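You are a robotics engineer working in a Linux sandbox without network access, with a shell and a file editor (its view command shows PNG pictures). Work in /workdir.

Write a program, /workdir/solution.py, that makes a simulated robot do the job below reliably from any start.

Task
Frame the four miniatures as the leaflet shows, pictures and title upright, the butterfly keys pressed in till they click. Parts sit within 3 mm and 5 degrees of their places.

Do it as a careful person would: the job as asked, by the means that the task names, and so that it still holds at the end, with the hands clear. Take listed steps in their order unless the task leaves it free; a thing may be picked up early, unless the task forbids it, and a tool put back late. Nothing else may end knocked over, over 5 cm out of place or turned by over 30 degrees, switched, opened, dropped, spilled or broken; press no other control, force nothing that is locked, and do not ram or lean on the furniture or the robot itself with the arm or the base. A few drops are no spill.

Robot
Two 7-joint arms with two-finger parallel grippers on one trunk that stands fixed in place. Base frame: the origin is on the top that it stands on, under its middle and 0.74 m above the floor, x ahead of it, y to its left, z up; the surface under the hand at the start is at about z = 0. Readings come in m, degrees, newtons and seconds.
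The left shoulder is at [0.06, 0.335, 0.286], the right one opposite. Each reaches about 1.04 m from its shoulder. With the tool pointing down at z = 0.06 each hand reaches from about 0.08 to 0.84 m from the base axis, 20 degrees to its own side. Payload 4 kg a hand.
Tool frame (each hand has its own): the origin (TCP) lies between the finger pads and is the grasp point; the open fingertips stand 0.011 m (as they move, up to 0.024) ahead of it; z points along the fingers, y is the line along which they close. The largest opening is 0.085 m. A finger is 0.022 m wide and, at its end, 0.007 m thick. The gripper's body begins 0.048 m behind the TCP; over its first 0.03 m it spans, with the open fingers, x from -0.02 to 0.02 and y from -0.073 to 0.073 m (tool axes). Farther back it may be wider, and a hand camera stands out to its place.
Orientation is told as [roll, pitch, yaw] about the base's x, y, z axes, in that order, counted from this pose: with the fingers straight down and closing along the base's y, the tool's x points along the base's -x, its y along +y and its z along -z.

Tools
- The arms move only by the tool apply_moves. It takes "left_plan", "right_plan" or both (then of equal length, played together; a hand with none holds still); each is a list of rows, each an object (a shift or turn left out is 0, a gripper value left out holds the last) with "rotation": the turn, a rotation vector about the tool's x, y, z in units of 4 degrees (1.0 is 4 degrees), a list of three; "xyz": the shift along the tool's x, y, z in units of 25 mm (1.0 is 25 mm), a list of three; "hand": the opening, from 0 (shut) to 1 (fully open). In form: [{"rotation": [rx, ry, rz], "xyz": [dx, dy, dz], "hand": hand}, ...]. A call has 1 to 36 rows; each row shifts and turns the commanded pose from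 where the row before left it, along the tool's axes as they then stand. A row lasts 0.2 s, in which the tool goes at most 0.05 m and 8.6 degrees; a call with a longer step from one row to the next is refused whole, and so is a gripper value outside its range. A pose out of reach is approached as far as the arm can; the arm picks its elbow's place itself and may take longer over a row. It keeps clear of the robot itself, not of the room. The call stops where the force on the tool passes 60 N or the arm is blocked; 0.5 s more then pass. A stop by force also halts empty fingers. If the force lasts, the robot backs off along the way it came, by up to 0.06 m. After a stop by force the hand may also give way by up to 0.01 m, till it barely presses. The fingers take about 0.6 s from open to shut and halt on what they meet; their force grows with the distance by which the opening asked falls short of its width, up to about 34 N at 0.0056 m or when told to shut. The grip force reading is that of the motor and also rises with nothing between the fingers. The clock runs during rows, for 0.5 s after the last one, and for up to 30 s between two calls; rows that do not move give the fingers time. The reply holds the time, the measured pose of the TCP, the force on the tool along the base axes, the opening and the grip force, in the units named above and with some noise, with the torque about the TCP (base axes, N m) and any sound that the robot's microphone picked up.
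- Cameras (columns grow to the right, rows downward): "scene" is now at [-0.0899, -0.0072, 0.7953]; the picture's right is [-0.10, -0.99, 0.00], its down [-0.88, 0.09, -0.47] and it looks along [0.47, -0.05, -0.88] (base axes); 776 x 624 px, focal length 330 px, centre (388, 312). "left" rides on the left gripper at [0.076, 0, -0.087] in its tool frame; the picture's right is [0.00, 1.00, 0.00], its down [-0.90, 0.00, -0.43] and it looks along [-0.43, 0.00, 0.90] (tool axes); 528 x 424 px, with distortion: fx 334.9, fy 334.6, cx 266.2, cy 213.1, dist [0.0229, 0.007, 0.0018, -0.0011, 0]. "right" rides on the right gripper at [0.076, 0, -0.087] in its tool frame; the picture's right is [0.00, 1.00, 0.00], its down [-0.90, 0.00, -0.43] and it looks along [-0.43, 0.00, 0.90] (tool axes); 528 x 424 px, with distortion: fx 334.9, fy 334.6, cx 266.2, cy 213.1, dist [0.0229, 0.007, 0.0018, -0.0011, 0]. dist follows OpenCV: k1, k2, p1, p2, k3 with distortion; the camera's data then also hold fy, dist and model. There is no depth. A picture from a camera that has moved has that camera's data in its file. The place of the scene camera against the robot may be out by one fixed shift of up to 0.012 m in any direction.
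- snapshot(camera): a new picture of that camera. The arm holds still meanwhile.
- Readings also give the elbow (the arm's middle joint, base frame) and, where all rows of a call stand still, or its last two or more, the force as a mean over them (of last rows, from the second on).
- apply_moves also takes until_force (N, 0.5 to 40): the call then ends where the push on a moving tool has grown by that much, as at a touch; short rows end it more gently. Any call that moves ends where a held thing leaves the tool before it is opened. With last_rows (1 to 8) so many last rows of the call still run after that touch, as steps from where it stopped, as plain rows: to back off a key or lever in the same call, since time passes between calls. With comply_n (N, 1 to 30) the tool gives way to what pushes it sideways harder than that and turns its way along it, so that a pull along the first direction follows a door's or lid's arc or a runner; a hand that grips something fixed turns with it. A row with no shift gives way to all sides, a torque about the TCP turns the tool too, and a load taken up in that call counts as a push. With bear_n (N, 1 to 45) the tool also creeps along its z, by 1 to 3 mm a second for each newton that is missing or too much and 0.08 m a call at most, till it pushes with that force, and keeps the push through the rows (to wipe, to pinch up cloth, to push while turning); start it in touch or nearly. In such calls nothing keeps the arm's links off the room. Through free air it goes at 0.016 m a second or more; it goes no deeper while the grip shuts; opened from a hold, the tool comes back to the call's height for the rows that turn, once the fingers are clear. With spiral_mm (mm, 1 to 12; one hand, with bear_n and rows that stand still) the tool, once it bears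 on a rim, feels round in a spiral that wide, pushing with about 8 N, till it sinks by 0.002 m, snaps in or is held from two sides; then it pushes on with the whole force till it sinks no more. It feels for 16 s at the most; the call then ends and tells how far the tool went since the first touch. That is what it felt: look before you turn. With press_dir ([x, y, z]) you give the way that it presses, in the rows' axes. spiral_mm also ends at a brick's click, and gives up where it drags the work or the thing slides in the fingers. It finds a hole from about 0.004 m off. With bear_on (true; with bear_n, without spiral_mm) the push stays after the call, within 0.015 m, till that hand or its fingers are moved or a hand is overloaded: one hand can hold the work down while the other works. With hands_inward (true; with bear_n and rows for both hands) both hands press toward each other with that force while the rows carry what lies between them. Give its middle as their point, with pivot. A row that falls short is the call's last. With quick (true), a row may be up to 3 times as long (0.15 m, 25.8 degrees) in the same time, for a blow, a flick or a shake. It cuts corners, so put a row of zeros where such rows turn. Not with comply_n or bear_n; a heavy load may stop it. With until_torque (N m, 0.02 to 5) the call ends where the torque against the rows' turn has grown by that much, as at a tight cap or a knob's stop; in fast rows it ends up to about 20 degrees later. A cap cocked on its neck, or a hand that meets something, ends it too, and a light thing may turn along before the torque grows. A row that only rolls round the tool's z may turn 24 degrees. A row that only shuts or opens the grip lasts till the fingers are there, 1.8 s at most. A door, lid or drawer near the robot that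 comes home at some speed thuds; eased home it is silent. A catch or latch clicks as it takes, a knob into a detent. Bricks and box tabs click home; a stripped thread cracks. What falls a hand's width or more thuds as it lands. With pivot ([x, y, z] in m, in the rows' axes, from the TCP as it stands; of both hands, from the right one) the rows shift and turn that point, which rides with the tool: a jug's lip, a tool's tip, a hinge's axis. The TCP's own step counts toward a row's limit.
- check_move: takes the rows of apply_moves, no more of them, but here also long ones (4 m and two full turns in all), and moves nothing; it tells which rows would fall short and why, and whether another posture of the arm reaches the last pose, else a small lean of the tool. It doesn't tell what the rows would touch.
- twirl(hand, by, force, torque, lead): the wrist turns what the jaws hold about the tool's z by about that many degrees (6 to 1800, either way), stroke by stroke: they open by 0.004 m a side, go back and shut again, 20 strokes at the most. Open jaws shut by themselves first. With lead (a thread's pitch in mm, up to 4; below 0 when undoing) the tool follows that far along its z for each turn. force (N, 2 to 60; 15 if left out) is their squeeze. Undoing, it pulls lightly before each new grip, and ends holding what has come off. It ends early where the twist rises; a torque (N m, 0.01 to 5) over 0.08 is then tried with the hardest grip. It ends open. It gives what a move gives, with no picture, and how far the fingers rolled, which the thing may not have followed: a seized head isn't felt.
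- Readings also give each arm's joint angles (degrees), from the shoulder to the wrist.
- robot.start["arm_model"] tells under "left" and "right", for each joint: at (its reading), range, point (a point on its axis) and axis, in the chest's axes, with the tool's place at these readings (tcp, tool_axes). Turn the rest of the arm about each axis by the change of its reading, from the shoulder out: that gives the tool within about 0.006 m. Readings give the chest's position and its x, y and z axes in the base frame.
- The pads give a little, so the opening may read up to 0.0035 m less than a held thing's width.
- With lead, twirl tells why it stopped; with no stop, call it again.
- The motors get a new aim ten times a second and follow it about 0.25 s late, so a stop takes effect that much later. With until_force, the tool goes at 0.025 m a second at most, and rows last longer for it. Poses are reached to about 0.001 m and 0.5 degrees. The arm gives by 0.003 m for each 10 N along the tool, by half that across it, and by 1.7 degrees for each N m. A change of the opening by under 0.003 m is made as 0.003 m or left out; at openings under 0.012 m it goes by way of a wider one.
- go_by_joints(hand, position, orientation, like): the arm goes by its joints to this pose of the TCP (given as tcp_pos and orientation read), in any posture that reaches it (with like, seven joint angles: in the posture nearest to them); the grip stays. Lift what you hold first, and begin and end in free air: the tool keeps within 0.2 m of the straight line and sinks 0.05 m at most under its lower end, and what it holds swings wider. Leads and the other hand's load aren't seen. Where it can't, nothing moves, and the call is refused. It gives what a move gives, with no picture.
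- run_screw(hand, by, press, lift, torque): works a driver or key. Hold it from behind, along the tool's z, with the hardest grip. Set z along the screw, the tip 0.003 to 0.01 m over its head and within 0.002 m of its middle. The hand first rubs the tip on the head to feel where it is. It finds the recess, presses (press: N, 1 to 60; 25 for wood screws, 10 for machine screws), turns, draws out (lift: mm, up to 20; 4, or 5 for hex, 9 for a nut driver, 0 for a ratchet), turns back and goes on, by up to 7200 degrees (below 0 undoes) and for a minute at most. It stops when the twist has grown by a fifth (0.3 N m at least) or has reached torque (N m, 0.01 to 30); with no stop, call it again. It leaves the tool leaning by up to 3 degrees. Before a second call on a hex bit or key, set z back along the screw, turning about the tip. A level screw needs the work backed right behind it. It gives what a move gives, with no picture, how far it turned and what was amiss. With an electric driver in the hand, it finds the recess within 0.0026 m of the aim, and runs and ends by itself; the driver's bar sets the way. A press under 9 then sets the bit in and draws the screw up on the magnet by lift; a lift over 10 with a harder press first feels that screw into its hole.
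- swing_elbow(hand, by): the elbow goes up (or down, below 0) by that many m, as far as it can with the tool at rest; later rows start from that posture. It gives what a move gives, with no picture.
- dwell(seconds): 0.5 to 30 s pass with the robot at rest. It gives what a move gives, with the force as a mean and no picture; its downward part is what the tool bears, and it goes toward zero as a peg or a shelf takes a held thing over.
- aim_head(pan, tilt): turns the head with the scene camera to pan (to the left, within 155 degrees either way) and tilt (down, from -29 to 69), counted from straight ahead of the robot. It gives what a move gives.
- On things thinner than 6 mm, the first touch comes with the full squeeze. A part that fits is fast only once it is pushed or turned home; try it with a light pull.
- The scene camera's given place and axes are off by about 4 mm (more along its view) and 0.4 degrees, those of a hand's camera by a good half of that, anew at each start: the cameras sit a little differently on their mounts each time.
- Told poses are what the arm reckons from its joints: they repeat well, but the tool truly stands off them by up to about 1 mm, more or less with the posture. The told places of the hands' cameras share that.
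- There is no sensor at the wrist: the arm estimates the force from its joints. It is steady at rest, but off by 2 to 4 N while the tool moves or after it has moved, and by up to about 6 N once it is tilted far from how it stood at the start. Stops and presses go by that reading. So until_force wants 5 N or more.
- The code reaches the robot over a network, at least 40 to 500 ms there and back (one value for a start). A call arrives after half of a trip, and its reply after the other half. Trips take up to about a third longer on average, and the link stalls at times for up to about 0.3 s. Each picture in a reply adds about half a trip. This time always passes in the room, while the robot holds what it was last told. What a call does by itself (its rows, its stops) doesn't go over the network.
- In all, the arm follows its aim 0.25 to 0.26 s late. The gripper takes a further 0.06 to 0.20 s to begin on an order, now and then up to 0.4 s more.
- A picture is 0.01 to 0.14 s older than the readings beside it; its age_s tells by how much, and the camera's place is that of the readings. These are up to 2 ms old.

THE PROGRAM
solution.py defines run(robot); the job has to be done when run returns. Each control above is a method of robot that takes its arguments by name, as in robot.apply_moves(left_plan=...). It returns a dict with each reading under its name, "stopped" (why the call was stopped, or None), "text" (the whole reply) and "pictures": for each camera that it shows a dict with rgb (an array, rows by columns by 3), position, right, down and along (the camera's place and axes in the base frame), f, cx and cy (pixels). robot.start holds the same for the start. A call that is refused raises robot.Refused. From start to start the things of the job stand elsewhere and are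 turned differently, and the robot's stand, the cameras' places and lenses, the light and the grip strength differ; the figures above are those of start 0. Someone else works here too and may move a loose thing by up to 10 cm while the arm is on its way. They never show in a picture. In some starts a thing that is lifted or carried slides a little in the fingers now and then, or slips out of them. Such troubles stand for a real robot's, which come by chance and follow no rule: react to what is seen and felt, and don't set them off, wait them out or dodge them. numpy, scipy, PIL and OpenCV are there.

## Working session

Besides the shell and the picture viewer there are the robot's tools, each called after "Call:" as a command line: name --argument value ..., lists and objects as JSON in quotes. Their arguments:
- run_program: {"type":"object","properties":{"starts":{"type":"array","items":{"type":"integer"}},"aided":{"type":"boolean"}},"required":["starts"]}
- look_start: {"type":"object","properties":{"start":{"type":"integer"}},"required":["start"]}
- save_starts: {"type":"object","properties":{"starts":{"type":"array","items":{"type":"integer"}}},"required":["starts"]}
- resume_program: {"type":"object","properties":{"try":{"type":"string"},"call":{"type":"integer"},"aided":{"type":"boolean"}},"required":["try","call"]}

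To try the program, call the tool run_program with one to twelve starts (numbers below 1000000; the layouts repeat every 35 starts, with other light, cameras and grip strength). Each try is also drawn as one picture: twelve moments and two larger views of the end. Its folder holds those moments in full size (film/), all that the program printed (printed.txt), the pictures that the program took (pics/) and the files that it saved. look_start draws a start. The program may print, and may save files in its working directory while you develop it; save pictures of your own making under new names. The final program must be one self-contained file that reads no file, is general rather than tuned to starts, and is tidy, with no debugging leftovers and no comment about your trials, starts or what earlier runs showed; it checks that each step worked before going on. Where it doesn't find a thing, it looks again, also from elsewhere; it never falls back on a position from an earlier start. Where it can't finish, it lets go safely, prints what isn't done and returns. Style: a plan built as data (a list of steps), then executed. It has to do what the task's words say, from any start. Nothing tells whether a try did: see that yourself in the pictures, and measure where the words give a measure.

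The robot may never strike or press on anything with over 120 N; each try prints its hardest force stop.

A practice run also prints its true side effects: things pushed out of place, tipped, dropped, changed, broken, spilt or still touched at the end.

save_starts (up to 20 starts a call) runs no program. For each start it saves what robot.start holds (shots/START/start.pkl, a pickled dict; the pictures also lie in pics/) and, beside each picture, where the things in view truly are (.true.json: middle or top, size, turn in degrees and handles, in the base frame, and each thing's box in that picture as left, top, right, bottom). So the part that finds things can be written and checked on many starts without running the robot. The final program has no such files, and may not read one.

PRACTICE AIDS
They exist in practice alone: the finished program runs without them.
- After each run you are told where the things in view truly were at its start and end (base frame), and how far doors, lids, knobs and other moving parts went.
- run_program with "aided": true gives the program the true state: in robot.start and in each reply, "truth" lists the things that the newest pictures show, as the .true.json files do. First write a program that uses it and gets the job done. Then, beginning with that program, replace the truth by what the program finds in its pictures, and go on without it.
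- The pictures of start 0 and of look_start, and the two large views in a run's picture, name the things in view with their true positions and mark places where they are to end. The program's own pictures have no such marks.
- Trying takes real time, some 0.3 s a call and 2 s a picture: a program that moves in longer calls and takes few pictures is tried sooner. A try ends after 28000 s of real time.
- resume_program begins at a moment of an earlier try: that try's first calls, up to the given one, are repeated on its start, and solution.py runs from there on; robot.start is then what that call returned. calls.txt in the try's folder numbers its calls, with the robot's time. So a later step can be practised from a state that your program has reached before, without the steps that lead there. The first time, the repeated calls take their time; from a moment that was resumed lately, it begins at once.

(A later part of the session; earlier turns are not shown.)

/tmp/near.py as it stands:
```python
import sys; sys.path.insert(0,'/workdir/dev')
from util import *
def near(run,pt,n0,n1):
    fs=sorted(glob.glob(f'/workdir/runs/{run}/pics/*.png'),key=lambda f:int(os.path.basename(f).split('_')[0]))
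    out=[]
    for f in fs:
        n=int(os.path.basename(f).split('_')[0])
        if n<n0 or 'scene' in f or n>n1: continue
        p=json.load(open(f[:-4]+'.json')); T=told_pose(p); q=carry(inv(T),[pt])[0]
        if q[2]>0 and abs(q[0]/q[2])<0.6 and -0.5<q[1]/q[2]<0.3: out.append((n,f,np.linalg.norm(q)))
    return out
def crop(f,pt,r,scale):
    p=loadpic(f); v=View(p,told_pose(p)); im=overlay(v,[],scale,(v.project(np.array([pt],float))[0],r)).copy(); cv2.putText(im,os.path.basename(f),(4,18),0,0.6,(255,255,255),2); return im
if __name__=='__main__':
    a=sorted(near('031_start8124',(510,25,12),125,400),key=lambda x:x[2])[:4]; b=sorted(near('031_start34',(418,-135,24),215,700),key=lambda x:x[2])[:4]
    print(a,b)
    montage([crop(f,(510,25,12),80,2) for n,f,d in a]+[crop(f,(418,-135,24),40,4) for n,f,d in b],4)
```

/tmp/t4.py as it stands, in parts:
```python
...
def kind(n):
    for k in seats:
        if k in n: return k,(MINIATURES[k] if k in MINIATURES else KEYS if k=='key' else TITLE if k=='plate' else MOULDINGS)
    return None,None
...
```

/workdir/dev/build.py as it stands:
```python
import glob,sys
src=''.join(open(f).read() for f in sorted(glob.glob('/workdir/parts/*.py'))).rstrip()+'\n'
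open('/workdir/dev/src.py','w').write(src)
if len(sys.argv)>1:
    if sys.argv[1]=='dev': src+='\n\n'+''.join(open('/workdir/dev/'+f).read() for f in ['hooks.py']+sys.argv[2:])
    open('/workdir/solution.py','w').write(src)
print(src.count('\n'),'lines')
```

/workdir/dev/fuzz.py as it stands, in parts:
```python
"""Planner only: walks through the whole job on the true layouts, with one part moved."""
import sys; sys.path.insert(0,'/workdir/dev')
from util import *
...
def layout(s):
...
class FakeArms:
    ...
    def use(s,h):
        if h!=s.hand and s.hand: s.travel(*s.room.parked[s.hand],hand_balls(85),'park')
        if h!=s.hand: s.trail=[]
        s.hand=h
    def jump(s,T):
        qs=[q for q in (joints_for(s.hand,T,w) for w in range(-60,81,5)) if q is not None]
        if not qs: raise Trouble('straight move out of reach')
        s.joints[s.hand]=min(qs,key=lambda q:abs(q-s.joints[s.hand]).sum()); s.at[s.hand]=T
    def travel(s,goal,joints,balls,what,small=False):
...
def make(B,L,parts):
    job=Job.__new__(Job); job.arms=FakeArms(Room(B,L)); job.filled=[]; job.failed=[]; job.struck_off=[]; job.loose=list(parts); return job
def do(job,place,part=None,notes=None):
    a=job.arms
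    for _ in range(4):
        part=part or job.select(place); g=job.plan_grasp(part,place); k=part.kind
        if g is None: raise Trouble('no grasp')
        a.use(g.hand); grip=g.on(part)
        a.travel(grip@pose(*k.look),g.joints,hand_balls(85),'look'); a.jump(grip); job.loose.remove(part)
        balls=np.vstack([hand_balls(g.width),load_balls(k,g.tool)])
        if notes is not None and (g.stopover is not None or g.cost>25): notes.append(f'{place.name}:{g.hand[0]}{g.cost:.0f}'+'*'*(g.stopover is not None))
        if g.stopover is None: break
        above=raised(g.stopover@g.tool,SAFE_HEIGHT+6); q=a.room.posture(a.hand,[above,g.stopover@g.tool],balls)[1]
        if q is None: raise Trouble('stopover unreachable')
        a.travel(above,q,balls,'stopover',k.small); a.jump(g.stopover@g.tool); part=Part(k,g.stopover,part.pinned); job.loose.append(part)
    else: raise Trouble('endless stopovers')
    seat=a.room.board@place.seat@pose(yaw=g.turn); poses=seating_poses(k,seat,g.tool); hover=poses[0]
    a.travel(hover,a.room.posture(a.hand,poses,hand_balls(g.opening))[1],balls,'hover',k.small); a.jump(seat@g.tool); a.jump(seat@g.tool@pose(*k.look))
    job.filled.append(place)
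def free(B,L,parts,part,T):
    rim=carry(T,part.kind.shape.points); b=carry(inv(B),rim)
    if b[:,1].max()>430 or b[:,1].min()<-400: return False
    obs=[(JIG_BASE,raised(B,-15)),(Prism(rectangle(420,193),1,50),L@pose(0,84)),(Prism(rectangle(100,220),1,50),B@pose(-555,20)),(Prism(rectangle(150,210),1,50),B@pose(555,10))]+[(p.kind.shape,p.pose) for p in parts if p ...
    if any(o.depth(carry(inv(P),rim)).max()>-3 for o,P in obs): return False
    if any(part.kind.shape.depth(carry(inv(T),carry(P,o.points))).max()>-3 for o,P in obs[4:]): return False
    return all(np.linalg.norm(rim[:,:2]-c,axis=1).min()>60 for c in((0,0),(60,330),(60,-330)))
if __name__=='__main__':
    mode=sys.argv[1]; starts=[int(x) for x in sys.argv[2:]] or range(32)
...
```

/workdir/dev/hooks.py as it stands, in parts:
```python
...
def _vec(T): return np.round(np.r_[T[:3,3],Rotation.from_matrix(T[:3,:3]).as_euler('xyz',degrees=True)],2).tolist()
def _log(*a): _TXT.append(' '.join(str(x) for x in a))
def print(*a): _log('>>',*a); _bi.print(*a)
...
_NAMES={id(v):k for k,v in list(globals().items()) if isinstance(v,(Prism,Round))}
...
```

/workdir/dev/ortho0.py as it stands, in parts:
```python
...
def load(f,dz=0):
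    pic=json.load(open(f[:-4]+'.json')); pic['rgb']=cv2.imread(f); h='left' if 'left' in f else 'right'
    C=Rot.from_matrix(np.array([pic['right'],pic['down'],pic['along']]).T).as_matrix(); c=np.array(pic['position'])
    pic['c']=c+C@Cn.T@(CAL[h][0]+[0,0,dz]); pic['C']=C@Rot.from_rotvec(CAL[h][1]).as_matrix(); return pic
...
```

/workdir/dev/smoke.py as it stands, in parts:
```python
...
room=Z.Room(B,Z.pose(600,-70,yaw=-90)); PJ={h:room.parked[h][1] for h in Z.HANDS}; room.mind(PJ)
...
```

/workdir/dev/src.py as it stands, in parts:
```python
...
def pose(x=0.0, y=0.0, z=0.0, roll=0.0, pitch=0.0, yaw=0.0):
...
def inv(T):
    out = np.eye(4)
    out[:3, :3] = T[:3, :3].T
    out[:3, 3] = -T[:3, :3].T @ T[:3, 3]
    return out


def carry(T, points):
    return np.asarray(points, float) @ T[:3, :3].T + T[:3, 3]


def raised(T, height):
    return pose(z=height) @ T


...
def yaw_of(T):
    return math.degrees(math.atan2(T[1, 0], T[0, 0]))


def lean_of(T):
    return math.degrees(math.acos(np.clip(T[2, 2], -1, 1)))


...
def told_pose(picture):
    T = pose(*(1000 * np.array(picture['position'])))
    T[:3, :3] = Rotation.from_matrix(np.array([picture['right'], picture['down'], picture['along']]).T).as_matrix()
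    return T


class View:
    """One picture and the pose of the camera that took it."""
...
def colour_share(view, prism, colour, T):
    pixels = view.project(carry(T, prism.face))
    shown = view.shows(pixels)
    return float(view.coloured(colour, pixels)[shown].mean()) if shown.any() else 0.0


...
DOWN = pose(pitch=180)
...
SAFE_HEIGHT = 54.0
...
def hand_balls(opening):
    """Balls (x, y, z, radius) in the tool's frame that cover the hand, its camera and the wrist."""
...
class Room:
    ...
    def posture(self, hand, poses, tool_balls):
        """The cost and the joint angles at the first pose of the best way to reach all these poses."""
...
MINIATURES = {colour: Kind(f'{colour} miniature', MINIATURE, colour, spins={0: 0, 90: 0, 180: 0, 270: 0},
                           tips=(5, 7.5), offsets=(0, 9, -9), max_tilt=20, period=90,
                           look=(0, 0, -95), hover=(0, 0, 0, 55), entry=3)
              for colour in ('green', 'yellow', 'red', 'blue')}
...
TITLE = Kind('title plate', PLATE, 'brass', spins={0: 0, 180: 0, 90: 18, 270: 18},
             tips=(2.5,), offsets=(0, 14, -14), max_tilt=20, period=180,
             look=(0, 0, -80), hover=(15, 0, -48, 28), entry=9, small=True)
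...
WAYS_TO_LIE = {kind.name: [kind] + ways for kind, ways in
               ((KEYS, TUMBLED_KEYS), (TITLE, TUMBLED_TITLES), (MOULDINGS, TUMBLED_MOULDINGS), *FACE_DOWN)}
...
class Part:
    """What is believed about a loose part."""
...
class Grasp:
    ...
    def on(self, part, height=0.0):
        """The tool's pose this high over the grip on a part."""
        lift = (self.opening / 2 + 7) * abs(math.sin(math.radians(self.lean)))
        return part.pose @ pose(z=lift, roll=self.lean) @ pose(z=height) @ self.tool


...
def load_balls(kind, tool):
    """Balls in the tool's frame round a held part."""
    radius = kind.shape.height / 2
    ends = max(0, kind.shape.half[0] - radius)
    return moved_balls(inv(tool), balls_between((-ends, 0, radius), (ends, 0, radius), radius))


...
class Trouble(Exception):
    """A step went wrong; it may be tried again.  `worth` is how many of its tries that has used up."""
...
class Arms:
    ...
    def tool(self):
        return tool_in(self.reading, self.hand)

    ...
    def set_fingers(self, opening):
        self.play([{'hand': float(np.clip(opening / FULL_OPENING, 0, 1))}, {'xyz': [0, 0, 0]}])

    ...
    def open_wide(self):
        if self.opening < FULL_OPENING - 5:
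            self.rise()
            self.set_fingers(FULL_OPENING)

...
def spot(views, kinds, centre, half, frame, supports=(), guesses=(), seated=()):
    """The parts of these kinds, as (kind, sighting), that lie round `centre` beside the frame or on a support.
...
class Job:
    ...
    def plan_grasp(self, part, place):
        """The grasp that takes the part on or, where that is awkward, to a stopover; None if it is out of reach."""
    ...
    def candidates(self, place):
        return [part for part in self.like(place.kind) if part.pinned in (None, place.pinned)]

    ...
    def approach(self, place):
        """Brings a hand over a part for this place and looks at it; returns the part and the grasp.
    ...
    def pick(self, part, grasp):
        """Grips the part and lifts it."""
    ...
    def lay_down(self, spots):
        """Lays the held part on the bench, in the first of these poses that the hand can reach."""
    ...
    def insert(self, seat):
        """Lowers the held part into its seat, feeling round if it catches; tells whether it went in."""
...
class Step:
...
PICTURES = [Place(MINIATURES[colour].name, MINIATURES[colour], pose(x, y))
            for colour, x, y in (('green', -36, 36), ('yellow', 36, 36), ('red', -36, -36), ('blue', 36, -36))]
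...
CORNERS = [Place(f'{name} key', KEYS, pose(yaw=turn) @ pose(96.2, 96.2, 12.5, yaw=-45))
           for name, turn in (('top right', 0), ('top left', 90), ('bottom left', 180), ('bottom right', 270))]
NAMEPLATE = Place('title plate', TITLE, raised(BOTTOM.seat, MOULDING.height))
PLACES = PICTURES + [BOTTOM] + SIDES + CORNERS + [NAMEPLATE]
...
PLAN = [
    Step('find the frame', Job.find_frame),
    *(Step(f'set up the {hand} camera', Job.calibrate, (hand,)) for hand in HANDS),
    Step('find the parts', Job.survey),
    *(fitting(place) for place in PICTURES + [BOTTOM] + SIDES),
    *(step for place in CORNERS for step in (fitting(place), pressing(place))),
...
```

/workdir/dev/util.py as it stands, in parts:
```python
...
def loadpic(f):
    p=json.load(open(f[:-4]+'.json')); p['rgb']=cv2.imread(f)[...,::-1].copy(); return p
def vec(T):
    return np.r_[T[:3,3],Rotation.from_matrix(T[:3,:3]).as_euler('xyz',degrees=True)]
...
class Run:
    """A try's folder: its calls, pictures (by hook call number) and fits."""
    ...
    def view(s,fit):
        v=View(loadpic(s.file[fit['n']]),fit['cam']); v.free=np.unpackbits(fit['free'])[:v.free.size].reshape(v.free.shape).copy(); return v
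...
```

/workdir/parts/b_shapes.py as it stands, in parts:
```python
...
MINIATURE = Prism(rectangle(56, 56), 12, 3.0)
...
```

```bash
cd /workdir; cat > /tmp/plate.py <<'E'
import sys; sys.path.insert(0,'/workdir/dev')
from fuzz import *
from multiprocessing import Pool
def one(s):
    B,L,parts=layout(s); job=make(B,L,[p for p in parts if p.kind is TITLE]); job.filled=PLACES[:-1]
    if not job.loose: return s,
    t=time.time(); g=job.plan_grasp(job.loose[0],NAMEPLATE)
    return s,g.hand[0],round(g.cost),'spin',round(yaw_of(g.tool@DOWN)),'tilt',round(np.degrees(np.arcsin(g.tool[2,0]))),'stop'*(g.stopover is not None),'%.1fs'%(time.time()-t)
if __name__=='__main__':
    with Pool(2) as P: print(' | '.join(' '.join(map(str,r)) for r in P.map(one,range(32))))
E
python3 /tmp/plate.py
cat > /tmp/flip.py <<'E'
"""Planner only: face-down miniatures dropped between their start and their seat."""
import sys; sys.path.insert(0,'/workdir/dev')
from fuzz import *
from multiprocessing import Pool
def one(s):
    rng=random.Random(s); out=[]; worst=0
    for rep in range(4):
        B,L,parts=layout(s); place=PICTURES[rep]
        job=make(B,L,parts); job.filled=PLACES[:PLACES.index(place)]
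        for f in job.filled:
            c=job.candidates(f)
            if c: job.loose.remove(rng.choice(c))
        c=job.candidates(place)
        if not c: continue
        part=c[0]
        for _ in range(80):
            p=part.pose[:2,3]+((B@place.seat)[:2,3]-part.pose[:2,3])*rng.random()+(rng.gauss(0,25),rng.gauss(0,25)); T=pose(*p,yaw=rng.uniform(-45,45))
            if free(B,L,job.loose,part,T): break
        else: continue
        ways=WAYS_TO_LIE[place.kind.name]; part.pose=T; part.kind=ways[1]; story=[]; a=job.arms
        try:
            for _ in range(8):
                t=time.time(); g=job.plan_grasp(part,place); k=part.kind; worst=max(worst,time.time()-t)
                if g is None: raise Trouble('no grasp')
                a.use(g.hand); grip=g.on(part); a.travel(grip@pose(*k.look),g.joints,hand_balls(85),'look'); a.jump(grip); job.loose.remove(part)
                balls=np.vstack([hand_balls(g.width),load_balls(k,g.tool)])
                if g.stopover is None: break
                above=raised(g.stopover@g.tool,SAFE_HEIGHT+6); q=a.room.posture(a.hand,[above,g.stopover@g.tool],balls)[1]
                if q is None: raise Trouble('stopover unreachable')
                a.travel(above,q,balls,'stopover'); a.jump(g.stopover@g.tool)
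                if lean_of(g.stopover)>5: k=ways[0]; story.append('r%.0f'%g.cost)
                else: story.append('m%.0f'%g.cost)
                part=Part(k,pose(*g.stopover[:2,3],yaw=yaw_of(g.stopover))); job.loose.append(part)
            else: raise Trouble('endless')
            out.append(' '.join(story))
        except Trouble as e: out.append(('!!',vec(inv(B)@T)[[0,1,5]].round().tolist(),story,str(e)))
    return s,round(worst,1),out
if __name__=='__main__':
    with Pool(2) as P:
        for r in P.imap(one,[int(x) for x in sys.argv[1:]] or range(32)): print(*r,flush=True)
E
time timeout 500 python3 /tmp/flip.py
```

```text
0 r 10 spin 0 tilt 0  0.3s | 1 r 9 spin 0 tilt 0  0.2s | 2 r 9 spin 0 tilt 0  0.3s | 3 r 10 spin 0 tilt 0  0.2s | 4 l 9 spin 180 tilt 0  0.3s | 5 r 8 spin 0 tilt 0  0.8s | 6 r 8 spin 0 tilt 0  0.3s | 7 l 10 spin 180 tilt 0  0.3s | 8 l 8 spin 180 tilt 0  0.3s | 9 r 10 spin 0 tilt 0  0.2s | 10 r 8 spin 0 tilt 0  0.3s | 11 r 25 spin 180 tilt 20  16.4s | 12 r 9 spin 0 tilt 0  0.3s | 13 r 22 spin 180 tilt 20  14.8s | 14 r 8 spin 0 tilt 0  0.1s | 15 r 8 spin 0 tilt 0  0.2s | 16 r 8 spin 0 tilt 0  0.2s | 17 r 8 spin 0 tilt 0  0.2s | 18 l 11 spin 0 tilt 0  0.3s | 19 r 9 spin 0 tilt 0  0.2s | 20 r 22 spin 180 tilt 20  0.1s | 21 l 9 spin 180 tilt 0  0.2s | 22 r 9 spin 0 tilt 0  0.2s | 23 r 8 spin 0 tilt 0  0.2s | 24 r 24 spin 180 tilt 20  20.2s | 25 r 8 spin 0 tilt 0  0.1s | 26 r 8 spin 0 tilt 0  0.1s | 27 r 10 spin 0 tilt 0  0.2s | 28 l 10 spin 180 tilt 0  0.3s | 29 l 8 spin 180 tilt 0  0.2s | 30 r 23 spin 180 tilt 20  15.1s | 31 r 10 spin 0 tilt 0  0.1s
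0 25.3 ['m9 r24', 'r24', 'r29', 'm8 r22']
1 17.4 ['r25', 'r26', 'm8 r24', 'm8 r24']
2 6.1 ['r23', 'r25', 'm10 r21', 'r22']
3 9.4 ['m8 r23', 'm8 r24', 'r24', 'r23']
4 9.6 [('!!', [-201.0, -33.0, 117.0], ['m8'], 'straight move out of reach'), 'r27', 'r24', 'r25']
5 20.7 ['m14 r23', 'r26', 'm7 r22', 'r29']
6 12.2 ['r23', 'm8 r24', 'r21', 'm8 r21']
7 8.8 ['r28', 'm8 r23', 'm8 r28', 'm8 r25']
8 18.4 ['m9 r25', 'r24', 'r24', 'm9 r23']
9 7.7 ['m8 r22', 'r26', 'r25', 'm9 r22']
10 22.7 ['m8 r24', 'r26', 'm9 r21', 'm9 r26']
11 10.1 ['r29', 'r23', 'r22', 'm8 r29']
12 33.7 ['m19 r23', 'r29', 'm10 r23', 'r23']
13 6.3 ['r23', 'r24', 'r26', 'r26']
14 24.7 ['m9 r21', 'r24', 'r24', 'm10 r22']
15 17.7 ['m9 r22', 'm8 r25', 'r22', 'm7 r20']
16 7.7 ['r23', 'r28', 'm8 r20', 'r22']
17 18.1 ['m16 r24', 'r24', 'r26', 'm9 r29']
18 25.6 ['m9 r23', 'm8 r25', 'm7 r21', 'r22']
19 30.3 ['m10 r25', 'r29', 'r27', 'm7 r25']
20 9.2 ['m9 r25', 'r24', 'r24', 'r24']
21 20.0 ['m11 r21', 'm9 r21', 'r23', 'm8 r25']
22 35.6 ['r28', 'm9 r22', 'r28']
23 9.0 ['r23', 'm7 r21', 'm10 r25', 'm8 r22']
24 5.7 ['r28', 'r25', 'm9 r23', 'r25']
25 21.3 [('!!', [-208.0, -35.0, 98.0], ['m8'], 'straight move out of reach'), 'm22 r23', 'm8 r24', 'm9 r27']
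26 15.7 ['m9 r22', 'r25', 'r24', 'r24']
27 12.5 ['m8 r26', 'm7 r22', 'r26', 'r25']
real	8m20.015s
user	0m0.663s
sys	0m0.102s
```

```bash
cd /workdir; cat > dev/x_flip.py <<'E'
# dev: turns two miniatures face down, and drops two keys and the plate where they are measured
def _upset(job,place):
    arms=job.arms; kind=place.kind
    part,_=job.approach(place)
    for _ in range(2):
        part.kind=WAYS_TO_LIE[kind.name][1]
        grasp=job.plan_grasp(part,place)
        if grasp is None: part.kind=kind; return
        arms.use(grasp.hand); arms.open_wide(); arms.travel(grasp.on(part)@pose(*kind.look),grasp.joints)
        job.check_before_grip=lambda part:None
        try: job.pick(part,grasp)
        finally: del job.check_before_grip
        job.lay_down([grasp.stopover]); part=job.loose[-1]
        if lean_of(grasp.stopover)>5: break
    part.lost=True; part.kind=kind
    print('upset',kind.name,np.round(_vec(grasp.stopover)).tolist())
for _p in (PICTURES[1],PICTURES[3]):
    _i=[s.title for s in PLAN].index('fit the '+_p.name)
    PLAN.insert(_i,Step('upset',_upset,(_p,)))
_ld=Job.lay_down
def _lay(job,spots):
    k=job.arms.load[0]; _ld(job,spots); _log('>> laid',k.name,_NAMES.get(id(k.shape)),k.tumbled,_vec(job.loose[-1].pose),job.loose[-1].lost)
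Job.lay_down=_lay
_todo=[CORNERS[0],CORNERS[2],NAMEPLATE]
_ms=Job.measure
def _measure(job,place):
    if place in _todo:
        _todo.remove(place); arms=job.arms; kind=arms.load[0]; arms.load=None; arms.set_fingers(arms.width+6)
        arms.fallen=[Part(kind,arms.tool,lost=True)]
        raise Trouble('DROPPED at %s'%np.round(carry(inv(arms.room.board)@arms.tool,(0,0,24))).tolist())
    return _ms(job,place)
Job.measure=_measure
E
sed -i 's/s.n>600/s.n>750/' dev/hooks.py; python3 dev/build.py dev; python3 dev/smoke.py 2>&1 | grep -v "UNDEFINED .* top" | cut -c1-150; python3 dev/build.py dev x_flip.py
cat > /tmp/canvas2.py <<'E'
import sys; sys.path.insert(0,'/workdir/dev'); sys.path.insert(0,'/tmp')
from near import *
k=WAYS_TO_LIE['blue miniature']
for n,f,d in near('031_start8124',(500,36,12),138,170)[:7]:
    p=loadpic(f); v=View(p,told_pose(p)); r=spot([v],k,(500,36),100,[])
    print(n,[(q.colour,vec(s.pose)[[0,1,5]].round(1).tolist(),round(s.support,2),round(colour_share(v,MINIATURE,'canvas',s.pose),2)) for q,s in r])
# share of canvas colour on pictures that lie face up
sh={}
for name in sorted(os.path.basename(d) for d in glob.glob('/workdir/runs/0[23]*_*') if os.path.exists(d+'/fits.pkl'))[-60:]:
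    R=Run(name)
    for f in R.fits:
        if f['shape']=='MINIATURE' and f['who'] in('check_before_grip',) and f['support']>0.6:
            v=R.view(f); c=max(MINIATURES,key=lambda c:colour_share(v,MINIATURE,c,f['pose'])); sh.setdefault(c,[]).append((round(colour_share(v,MINIATURE,'canvas',f['pose']),2),name))
for c,l in sh.items(): print(c,len(l),sorted(l)[-3:])
E
python3 /tmp/canvas2.py
```

```text
1865 lines
172 {'lying', 'resting', 'held_pose', 'right_face'}
     fit held moulding [298.33, -58.6, 61.39, 0.19, -0.16, -90.01] d [2.68, -0.07, -1.59, -0.01, -0.06, -0.11] sup 0.78 seen 0.58
butterfly key 13 left cost 23 [ 176. -150.    5.   70.    0.  -90.] 0.3s
butterfly key 13 left cost 19 [440. 216.   5.  70.   0.   0.] 0.1s
butterfly key 12.4 left cost 18 [ 164. -270.    6.   70.    0.   90.] 0.5s
butterfly key 12.4 left cost 19 [440. 216.   6.  70.   0.   0.] 0.1s
butterfly key 22 left cost 18 [ 160. -270.    6.   70.    0.   90.] 0.6s
butterfly key 22 left cost 19 [440. 220.   6.  70.   0.   0.] 0.1s
title plate 9 left cost 23 [ 215. -314.    8.   70.    0. -180.] 0.3s
title plate 9 left cost 19 [440. 214.   8.  70.   0.   0.] 0.0s
title plate 18 left cost 24 [ 178. -150.    4.   70.    0.  -90.] 0.1s
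title plate 18 left cost 19 [440. 218.   4.  70.   0.   0.] 0.0s
moulding 32 right cost 10 [ 158. -390.    8.   48.    0.   90.] 0.3s bench 0.0 [  1.  28.   9.  42.  14.  80.  91. 123.]
moulding 32 right cost 11 [ 158. -390.    8.   48.    0.   90.] 0.4s bench 0.0 [ 28.   1.  42.   9.  80.  14. 123.  91.]
moulding 32 right cost 11 [170. -70.   0.   0.   0. -90.] 4.4s bench 0.0 [ 15.  15.  34.  34.  70.  70. 163. 163.]
moulding 32 right cost 10 [ 158. -390.    8.   48.    0.   90.] 0.8s bench 0.0 [  1.  28.   9.  42.  14.  80.  91. 123.]
moulding 32 right cost 11 [ 158. -390.    8.   48.    0.   90.] 0.7s bench 0.0 [ 28.   1.  42.   9.  80.  14. 123.  91.]
moulding 32 right cost 11 [170. -70.   0.   0.   0. -90.] 3.6s bench 0.0 [ 15.  15.  34.  34.  70.  70. 163. 163.]
1897 lines
138 [('canvas', [521.6, 41.7, 26.6], np.float64(0.88), 1.0)]
140 [('canvas', [521.3, 41.8, 26.7], np.float64(0.92), 1.0)]
151 [('canvas', [521.2, 43.1, 26.0], np.float64(0.69), 1.0)]
154 []
156 []
158 []
160 [('canvas', [519.5, 40.2, 26.0], np.float64(0.61), 1.0)]
green 54 [(0.09, '030_start188'), (0.1, '030_start195'), (0.13, '026_start126')]
yellow 55 [(0.16, '021_start115'), (0.16, '025_start20'), (0.23, '026_start126')]
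red 48 [(0.05, '025_start20'), (0.05, '026_start60'), (0.06, '026_start126')]
blue 54 [(0.13, '030_start199'), (0.13, '030_start201'), (0.13, '030_start206')]
```

Call:
run_program --starts '[210,214,221,231,232,226]' --aided true

```text
start 210: the program ran to its end; ended at 1143 s after 497 calls; force stops 0; side effects: none; picture: runs/032_start210/film.png
truly, at the start (base frame, m): green miniature painting middle [0.5, 0.204, 0.006], turned 154.0 degrees; yellow miniature painting middle [0.543, -0.339, 0.006], turned -61.0 degrees; red miniature painting middle [0.27, -0.239, 0.006], turned -54.0 degrees; blue miniature painting middle [0.451, 0.112, 0.006], turned -3.0 degrees; pinned moulding middle [0.285, -0.487, 0.016], turned -1.0 degrees; moulding middle [0.298, 0.22, 0.011], turned -19.0 degrees; moulding middle [0.435, -0.419, 0.011], turned -2.0 degrees; moulding middle [0.243, 0.351, 0.011], turned 165.0 degrees; title plate middle [0.432, -0.284, 0.005], turned 77.0 degrees; butterfly key middle [0.158, -0.099, 0.007], turned 141.0 degrees; butterfly key middle [0.516, 0.008, 0.007], turned -53.0 degrees; butterfly key middle [0.091, 0.067, 0.007], turned 67.0 degrees; butterfly key middle [0.234, 0.103, 0.007], turned 133.0 degrees; leaflet middle [0.672, -0.054, 0.133], turned -90.0 degrees; frame back middle [0.345, -0.07, 0.015], turned -90.0 degrees
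truly, at the end (base frame, m): green miniature painting middle [0.38, -0.034, 0.021], turned -90.0 degrees; yellow miniature painting middle [0.38, -0.107, 0.021], turned -90.0 degrees; red miniature painting middle [0.309, -0.035, 0.021], turned -90.0 degrees; blue miniature painting middle [0.308, -0.107, 0.021], turned -90.0 degrees; pinned moulding middle [0.248, -0.071, 0.031], turned -90.0 degrees; moulding middle [0.345, -0.167, 0.026], turned 0.0 degrees; moulding middle [0.441, -0.071, 0.026], turned 90.0 degrees; moulding middle [0.344, 0.025, 0.026], turned -180.0 degrees; title plate middle [0.248, -0.071, 0.042], turned -90.0 degrees; butterfly key middle [0.248, -0.167, 0.034], turned -90.0 degrees; butterfly key middle [0.248, 0.025, 0.034], turned -180.0 degrees; sketchbook middle [0.355, -0.625, 0.009], turned -95.0 degrees; shut pencil case middle [0.365, 0.485, 0.017], turned -82.0 degrees
upset yellow miniature [254.0, -350.0, 30.0, 110.0, 0.0, 90.0]
upset blue miniature [484.0, 165.0, 30.0, 110.0, 0.0, 180.0]
fit the top right key: DROPPED at [112.0, 60.0, 48.0]
fit the bottom left key: DROPPED at [-81.0, -132.0, 48.0]
fit the title plate: DROPPED at [15.0, -144.0, 52.0]
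The miniatures are framed.
calls 497 sim 1143.2 real 2199

start 214: the program ran to its end; ended at 239 s after 85 calls; force stops 0; side effects: none; picture: runs/032_start214/film.png
truly, at the start (base frame, m): green miniature painting middle [0.356, 0.108, 0.006], turned -82.0 degrees; yellow miniature painting middle [0.352, -0.426, 0.006], turned 49.0 degrees; red miniature painting middle [0.514, -0.095, 0.006], turned 120.0 degrees; blue miniature painting middle [0.518, 0.042, 0.006], turned 74.0 degrees; pinned moulding middle [0.57, -0.42, 0.016], turned -120.0 degrees; moulding middle [0.279, 0.222, 0.011], turned 4.0 degrees; moulding middle [0.331, -0.338, 0.011], turned 6.0 degrees; moulding middle [0.34, 0.309, 0.011], turned -5.0 degrees; title plate middle [0.168, -0.231, 0.005], turned 144.0 degrees; butterfly key middle [0.205, 0.079, 0.007], turned 89.0 degrees; butterfly key middle [0.44, 0.162, 0.007], turned 162.0 degrees; butterfly key middle [0.549, 0.225, 0.007], turned -152.0 degrees; butterfly key middle [0.452, 0.383, 0.007], turned -32.0 degrees; frame back middle [0.345, -0.07, 0.015], turned -90.0 degrees; leaflet middle [0.669, -0.07, 0.133], turned -90.0 degrees; shut pencil case middle [0.365, 0.485, 0.017], turned -82.0 degrees
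truly, at the end (base frame, m): green miniature painting middle [0.381, -0.035, 0.021], turned -90.0 degrees; yellow miniature painting middle [0.352, -0.426, 0.006], turned 49.0 degrees; red miniature painting middle [0.514, -0.095, 0.006], turned 120.0 degrees; blue miniature painting middle [0.518, 0.042, 0.006], turned 74.0 degrees; pinned moulding middle [0.57, -0.42, 0.016], turned -120.0 degrees; moulding middle [0.279, 0.222, 0.011], turned 4.0 degrees; moulding middle [0.331, -0.338, 0.011], turned 6.0 degrees; moulding middle [0.34, 0.309, 0.011], turned -5.0 degrees; title plate middle [0.168, -0.231, 0.005], turned 144.0 degrees; butterfly key middle [0.205, 0.079, 0.007], turned 89.0 degrees; butterfly key middle [0.44, 0.162, 0.007], turned 162.0 degrees; butterfly key middle [0.549, 0.225, 0.007], turned -152.0 degrees; butterfly key middle [0.452, 0.383, 0.007], turned -32.0 degrees; sketchbook middle [0.355, -0.625, 0.009], turned -95.0 degrees; shut pencil case middle [0.365, 0.485, 0.017], turned -82.0 degrees
upset: the fingers met something beside the yellow miniature
upset: the fingers met something beside the yellow miniature
upset: the fingers met something beside the yellow miniature
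Not done: upset; fit the yellow miniature; fit the red miniature; upset; fit the blue miniature; fit the pinned moulding; fit the right moulding; fit the top moulding; fit the left moulding; fit the top right key; press the top right key; fit the top left key; press the top left key; fit the bottom left key; press the bottom left key; fit the bottom right key; press the bottom right key; fit the title plate; look over the frame
calls 85 sim 238.9 real 407

start 221: the program ran to its end; ended at 302 s after 116 calls; force stops 0; side effects: none; picture: runs/032_start221/film.png
truly, at the start (base frame, m): green miniature painting middle [0.194, -0.092, 0.006], turned 174.0 degrees; yellow miniature painting middle [0.501, -0.469, 0.006], turned 79.0 degrees; red miniature painting middle [0.408, -0.569, 0.006], turned 149.0 degrees; blue miniature painting middle [0.479, -0.031, 0.006], turned -161.0 degrees; pinned moulding middle [0.191, -0.674, 0.016], turned -176.0 degrees; moulding middle [0.223, 0.037, 0.011], turned 177.0 degrees; moulding middle [0.21, -0.45, 0.011], turned -180.0 degrees; moulding middle [0.132, 0.147, 0.011], turned 25.0 degrees; title plate middle [0.466, -0.682, 0.005], turned 165.0 degrees; butterfly key middle [0.317, -0.114, 0.007], turned -16.0 degrees; butterfly key middle [0.404, 0.082, 0.007], turned 57.0 degrees; butterfly key middle [0.162, -0.018, 0.007], turned 5.0 degrees; butterfly key middle [0.359, -0.049, 0.007], turned 166.0 degrees; leaflet middle [0.657, -0.243, 0.133], turned -89.0 degrees; sketchbook middle [0.355, -0.825, 0.009], turned -95.0 degrees; frame back middle [0.345, -0.27, 0.015], turned -90.0 degrees
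truly, at the end (base frame, m): green miniature painting middle [0.381, -0.235, 0.021], turned -90.0 degrees; yellow miniature painting middle [0.26, -0.551, 0.006], turned 0.0 degrees; red miniature painting middle [0.408, -0.569, 0.006], turned 149.0 degrees; blue miniature painting middle [0.479, -0.031, 0.006], turned -161.0 degrees; pinned moulding middle [0.191, -0.674, 0.016], turned -176.0 degrees; moulding middle [0.223, 0.037, 0.011], turned 177.0 degrees; moulding middle [0.21, -0.45, 0.011], turned -180.0 degrees; moulding middle [0.132, 0.147, 0.011], turned 25.0 degrees; title plate middle [0.466, -0.682, 0.005], turned 165.0 degrees; butterfly key middle [0.317, -0.114, 0.007], turned -16.0 degrees; butterfly key middle [0.404, 0.082, 0.007], turned 57.0 degrees; butterfly key middle [0.162, -0.018, 0.007], turned 5.0 degrees; butterfly key middle [0.359, -0.049, 0.007], turned 166.0 degrees; sketchbook middle [0.355, -0.825, 0.009], turned -95.0 degrees
upset: there is no free way for the arm
upset: there is no free way for the arm
upset: there is no free way for the arm
Not done: upset; fit the yellow miniature; fit the red miniature; upset; fit the blue miniature; fit the pinned moulding; fit the right moulding; fit the top moulding; fit the left moulding; fit the top right key; press the top right key; fit the top left key; press the top left key; fit the bottom left key; press the bottom left key; fit the bottom right key; press the bottom right key; fit the title plate; look over the frame
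calls 116 sim 301.9 real 567

start 231: the program ran to its end; ended at 728 s after 298 calls; force stops 0; side effects: none; picture: runs/032_start231/film.png
truly, at the start (base frame, m): green miniature painting middle [0.358, 0.162, 0.006], turned -94.0 degrees; yellow miniature painting middle [0.616, 0.054, 0.006], turned -73.0 degrees; red miniature painting middle [0.6, -0.09, 0.006], turned -60.0 degrees; blue miniature painting middle [0.251, 0.149, 0.006], turned 17.0 degrees; pinned moulding middle [0.821, -0.039, 0.016], turned 104.0 degrees; moulding middle [0.147, -0.023, 0.011], turned 86.0 degrees; moulding middle [0.712, -0.073, 0.011], turned 104.0 degrees; moulding middle [0.251, -0.266, 0.011], turned 23.0 degrees; title plate middle [0.625, 0.167, 0.005], turned -98.0 degrees; butterfly key middle [0.401, -0.164, 0.007], turned 17.0 degrees; butterfly key middle [0.219, -0.015, 0.007], turned -142.0 degrees; butterfly key middle [0.272, -0.152, 0.007], turned 59.0 degrees; butterfly key middle [0.205, 0.036, 0.007], turned 9.0 degrees; leaflet middle [0.42, 0.319, 0.133], turned 0.0 degrees; frame back middle [0.42, -0.005, 0.015], turned 0.0 degrees
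truly, at the end (base frame, m): green miniature painting middle [0.384, 0.03, 0.021], turned 0.0 degrees; yellow miniature painting middle [0.701, 0.134, 0.006], turned 180.0 degrees; red miniature painting middle [0.6, -0.09, 0.006], turned -60.0 degrees; blue miniature painting middle [0.251, 0.149, 0.006], turned 17.0 degrees; pinned moulding middle [0.821, -0.039, 0.016], turned 104.0 degrees; moulding middle [0.147, -0.023, 0.011], turned 86.0 degrees; moulding middle [0.712, -0.073, 0.011], turned 104.0 degrees; moulding middle [0.251, -0.266, 0.011], turned 23.0 degrees; title plate middle [0.625, 0.167, 0.005], turned -98.0 degrees; butterfly key middle [0.401, -0.164, 0.007], turned 17.0 degrees; butterfly key middle [0.219, -0.015, 0.007], turned -142.0 degrees; butterfly key middle [0.272, -0.152, 0.007], turned 59.0 degrees; butterfly key middle [0.205, 0.036, 0.007], turned 9.0 degrees; leaflet middle [0.42, 0.319, 0.133], turned 0.0 degrees; frame back middle [0.42, -0.005, 0.015], turned 0.0 degrees
upset yellow miniature [826.0, 133.0, 30.0, 110.0, 0.0, -90.0]
fit the yellow miniature: the fingers met something beside the yellow miniature
fit the yellow miniature: the fingers met something beside the yellow miniature
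fit the yellow miniature: the fingers met something beside the yellow miniature
fit the yellow miniature: no yellow miniature is to be found within reach
fit the yellow miniature: the fingers met something beside the yellow miniature
fit the yellow miniature: the fingers met something beside the yellow miniature
fit the yellow miniature: the fingers met something beside the yellow miniature
Not done: fit the yellow miniature; fit the red miniature; upset; fit the blue miniature; fit the pinned moulding; fit the right moulding; fit the top moulding; fit the left moulding; fit the top right key; press the top right key; fit the top left key; press the top left key; fit the bottom left key; press the bottom left key; fit the bottom right key; press the bottom right key; fit the title plate; look over the frame
calls 298 sim 727.5 real 1379

start 232: the program ran to its end; ended at 1263 s after 542 calls; force stops 0; side effects: none; picture: runs/032_start232/film.png
truly, at the start (base frame, m): green miniature painting middle [0.19, 0.46, 0.006], turned -43.0 degrees; yellow miniature painting middle [0.203, -0.042, 0.006], turned 89.0 degrees; red miniature painting middle [0.458, 0.167, 0.006], turned 2.0 degrees; blue miniature painting middle [0.4, 0.358, 0.006], turned -84.0 degrees; pinned moulding middle [0.271, -0.275, 0.016], turned 6.0 degrees; moulding middle [0.37, 0.433, 0.011], turned -2.0 degrees; moulding middle [0.398, -0.175, 0.011], turned -11.0 degrees; moulding middle [0.358, 0.542, 0.011], turned -20.0 degrees; title plate middle [0.571, -0.245, 0.005], turned 88.0 degrees; butterfly key middle [0.097, 0.235, 0.007], turned -61.0 degrees; butterfly key middle [0.152, 0.171, 0.007], turned -162.0 degrees; butterfly key middle [0.195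, 0.28, 0.007], turned -3.0 degrees; frame back middle [0.295, 0.13, 0.015], turned -90.0 degrees; leaflet middle [0.615, 0.121, 0.133], turned -90.0 degrees; shut pencil case middle [0.315, 0.685, 0.017], turned -82.0 degrees; brush tin middle [0.638, 0.717, 0.101], turned -90.0 degrees
truly, at the end (base frame, m): green miniature painting middle [0.331, 0.165, 0.021], turned -90.0 degrees; yellow miniature painting middle [0.331, 0.094, 0.021], turned -90.0 degrees; red miniature painting middle [0.258, 0.166, 0.021], turned -90.0 degrees; blue miniature painting middle [0.259, 0.094, 0.021], turned -90.0 degrees; pinned moulding middle [0.198, 0.13, 0.031], turned -90.0 degrees; moulding middle [0.39, 0.13, 0.026], turned 90.0 degrees; moulding middle [0.294, 0.226, 0.026], turned -180.0 degrees; moulding middle [0.294, 0.034, 0.026], turned 0.0 degrees; title plate middle [0.198, 0.13, 0.042], turned -90.0 degrees; butterfly key middle [0.198, 0.034, 0.034], turned -90.0 degrees; butterfly key middle [0.39, 0.034, 0.034], turned 0.0 degrees; butterfly key middle [0.39, 0.226, 0.034], turned 90.0 degrees; butterfly key middle [0.198, 0.226, 0.034], turned 0.0 degrees; shut pencil case middle [0.315, 0.685, 0.017], turned -82.0 degrees; sketchbook middle [0.305, -0.765, 0.009], turned -85.0 degrees
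upset yellow miniature [204.0, -70.0, 30.0, 110.0, 0.0, 90.0]
upset: the fingers met something beside the blue miniature
upset: the fingers met something beside the blue miniature
upset blue miniature [390.0, 324.0, 30.0, 110.0, 0.0, 180.0]
fit the blue miniature: the blue miniature is no longer where it was
fit the top right key: DROPPED at [112.0, 62.0, 48.0]
fit the bottom left key: DROPPED at [-79.0, -131.0, 50.0]
fit the title plate: DROPPED at [17.0, -142.0, 52.0]
The miniatures are framed.
calls 542 sim 1262.9 real 2406

start 226: the program ran to its end; ended at 774 s after 325 calls; force stops 0; side effects: none; picture: runs/032_start226/film.png
truly, at the start (base frame, m): green miniature painting middle [0.241, 0.394, 0.006], turned -7.0 degrees; yellow miniature painting middle [0.52, 0.3, 0.006], turned -161.0 degrees; red miniature painting middle [0.506, 0.082, 0.006], turned 2.0 degrees; blue miniature painting middle [0.449, 0.517, 0.006], turned 158.0 degrees; pinned moulding middle [0.4, -0.184, 0.016], turned 1.0 degrees; moulding middle [0.078, 0.494, 0.011], turned -172.0 degrees; moulding middle [0.198, -0.059, 0.011], turned 139.0 degrees; moulding middle [0.444, 0.645, 0.011], turned -14.0 degrees; title plate middle [0.534, -0.084, 0.005], turned -77.0 degrees; butterfly key middle [0.513, 0.379, 0.007], turned 75.0 degrees; butterfly key middle [0.122, 0.179, 0.007], turned 161.0 degrees; butterfly key middle [0.147, 0.119, 0.007], turned -138.0 degrees; butterfly key middle [0.351, 0.458, 0.007], turned 44.0 degrees; frame back middle [0.345, 0.23, 0.015], turned -90.0 degrees; shut pencil case middle [0.365, 0.785, 0.017], turned -82.0 degrees; leaflet middle [0.669, 0.23, 0.133], turned -90.0 degrees
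truly, at the end (base frame, m): green miniature painting middle [0.381, 0.266, 0.021], turned -90.0 degrees; yellow miniature painting middle [0.382, 0.194, 0.021], turned -90.0 degrees; red miniature painting middle [0.31, 0.266, 0.021], turned -90.0 degrees; blue miniature painting middle [0.218, 0.642, 0.028], turned 5.0 degrees; pinned moulding middle [0.4, -0.184, 0.016], turned 1.0 degrees; moulding middle [0.078, 0.494, 0.011], turned -172.0 degrees; moulding middle [0.198, -0.059, 0.011], turned 139.0 degrees; moulding middle [0.444, 0.645, 0.011], turned -14.0 degrees; title plate middle [0.534, -0.084, 0.005], turned -77.0 degrees; butterfly key middle [0.122, 0.179, 0.007], turned 161.0 degrees; butterfly key middle [0.147, 0.119, 0.007], turned -138.0 degrees; butterfly key middle [0.351, 0.458, 0.007], turned 44.0 degrees; sketchbook middle [0.355, -0.665, 0.009], turned -85.0 degrees; shut pencil case middle [0.365, 0.785, 0.017], turned -82.0 degrees; class brush middle [0.348, -0.843, 0.018], turned -90.0 degrees; brush rest middle [0.345, -0.865, 0.01], turned -90.0 degrees
upset yellow miniature [254.0, 431.0, 30.0, 110.0, 0.0, 90.0]
fit the yellow miniature: there is no free way for the arm
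fit the yellow miniature: the yellow miniature slipped out of the fingers
upset: there is no free way for the arm
upset: the blue miniature slipped out of the fingers
upset: no blue miniature is to be found within reach
Not done: upset; fit the blue miniature; fit the pinned moulding; fit the right moulding; fit the top moulding; fit the left moulding; fit the top right key; press the top right key; fit the top left key; press the top left key; fit the bottom left key; press the bottom left key; fit the bottom right key; press the bottom right key; fit the title plate; look over the frame
calls 325 sim 773.6 real 1422
```

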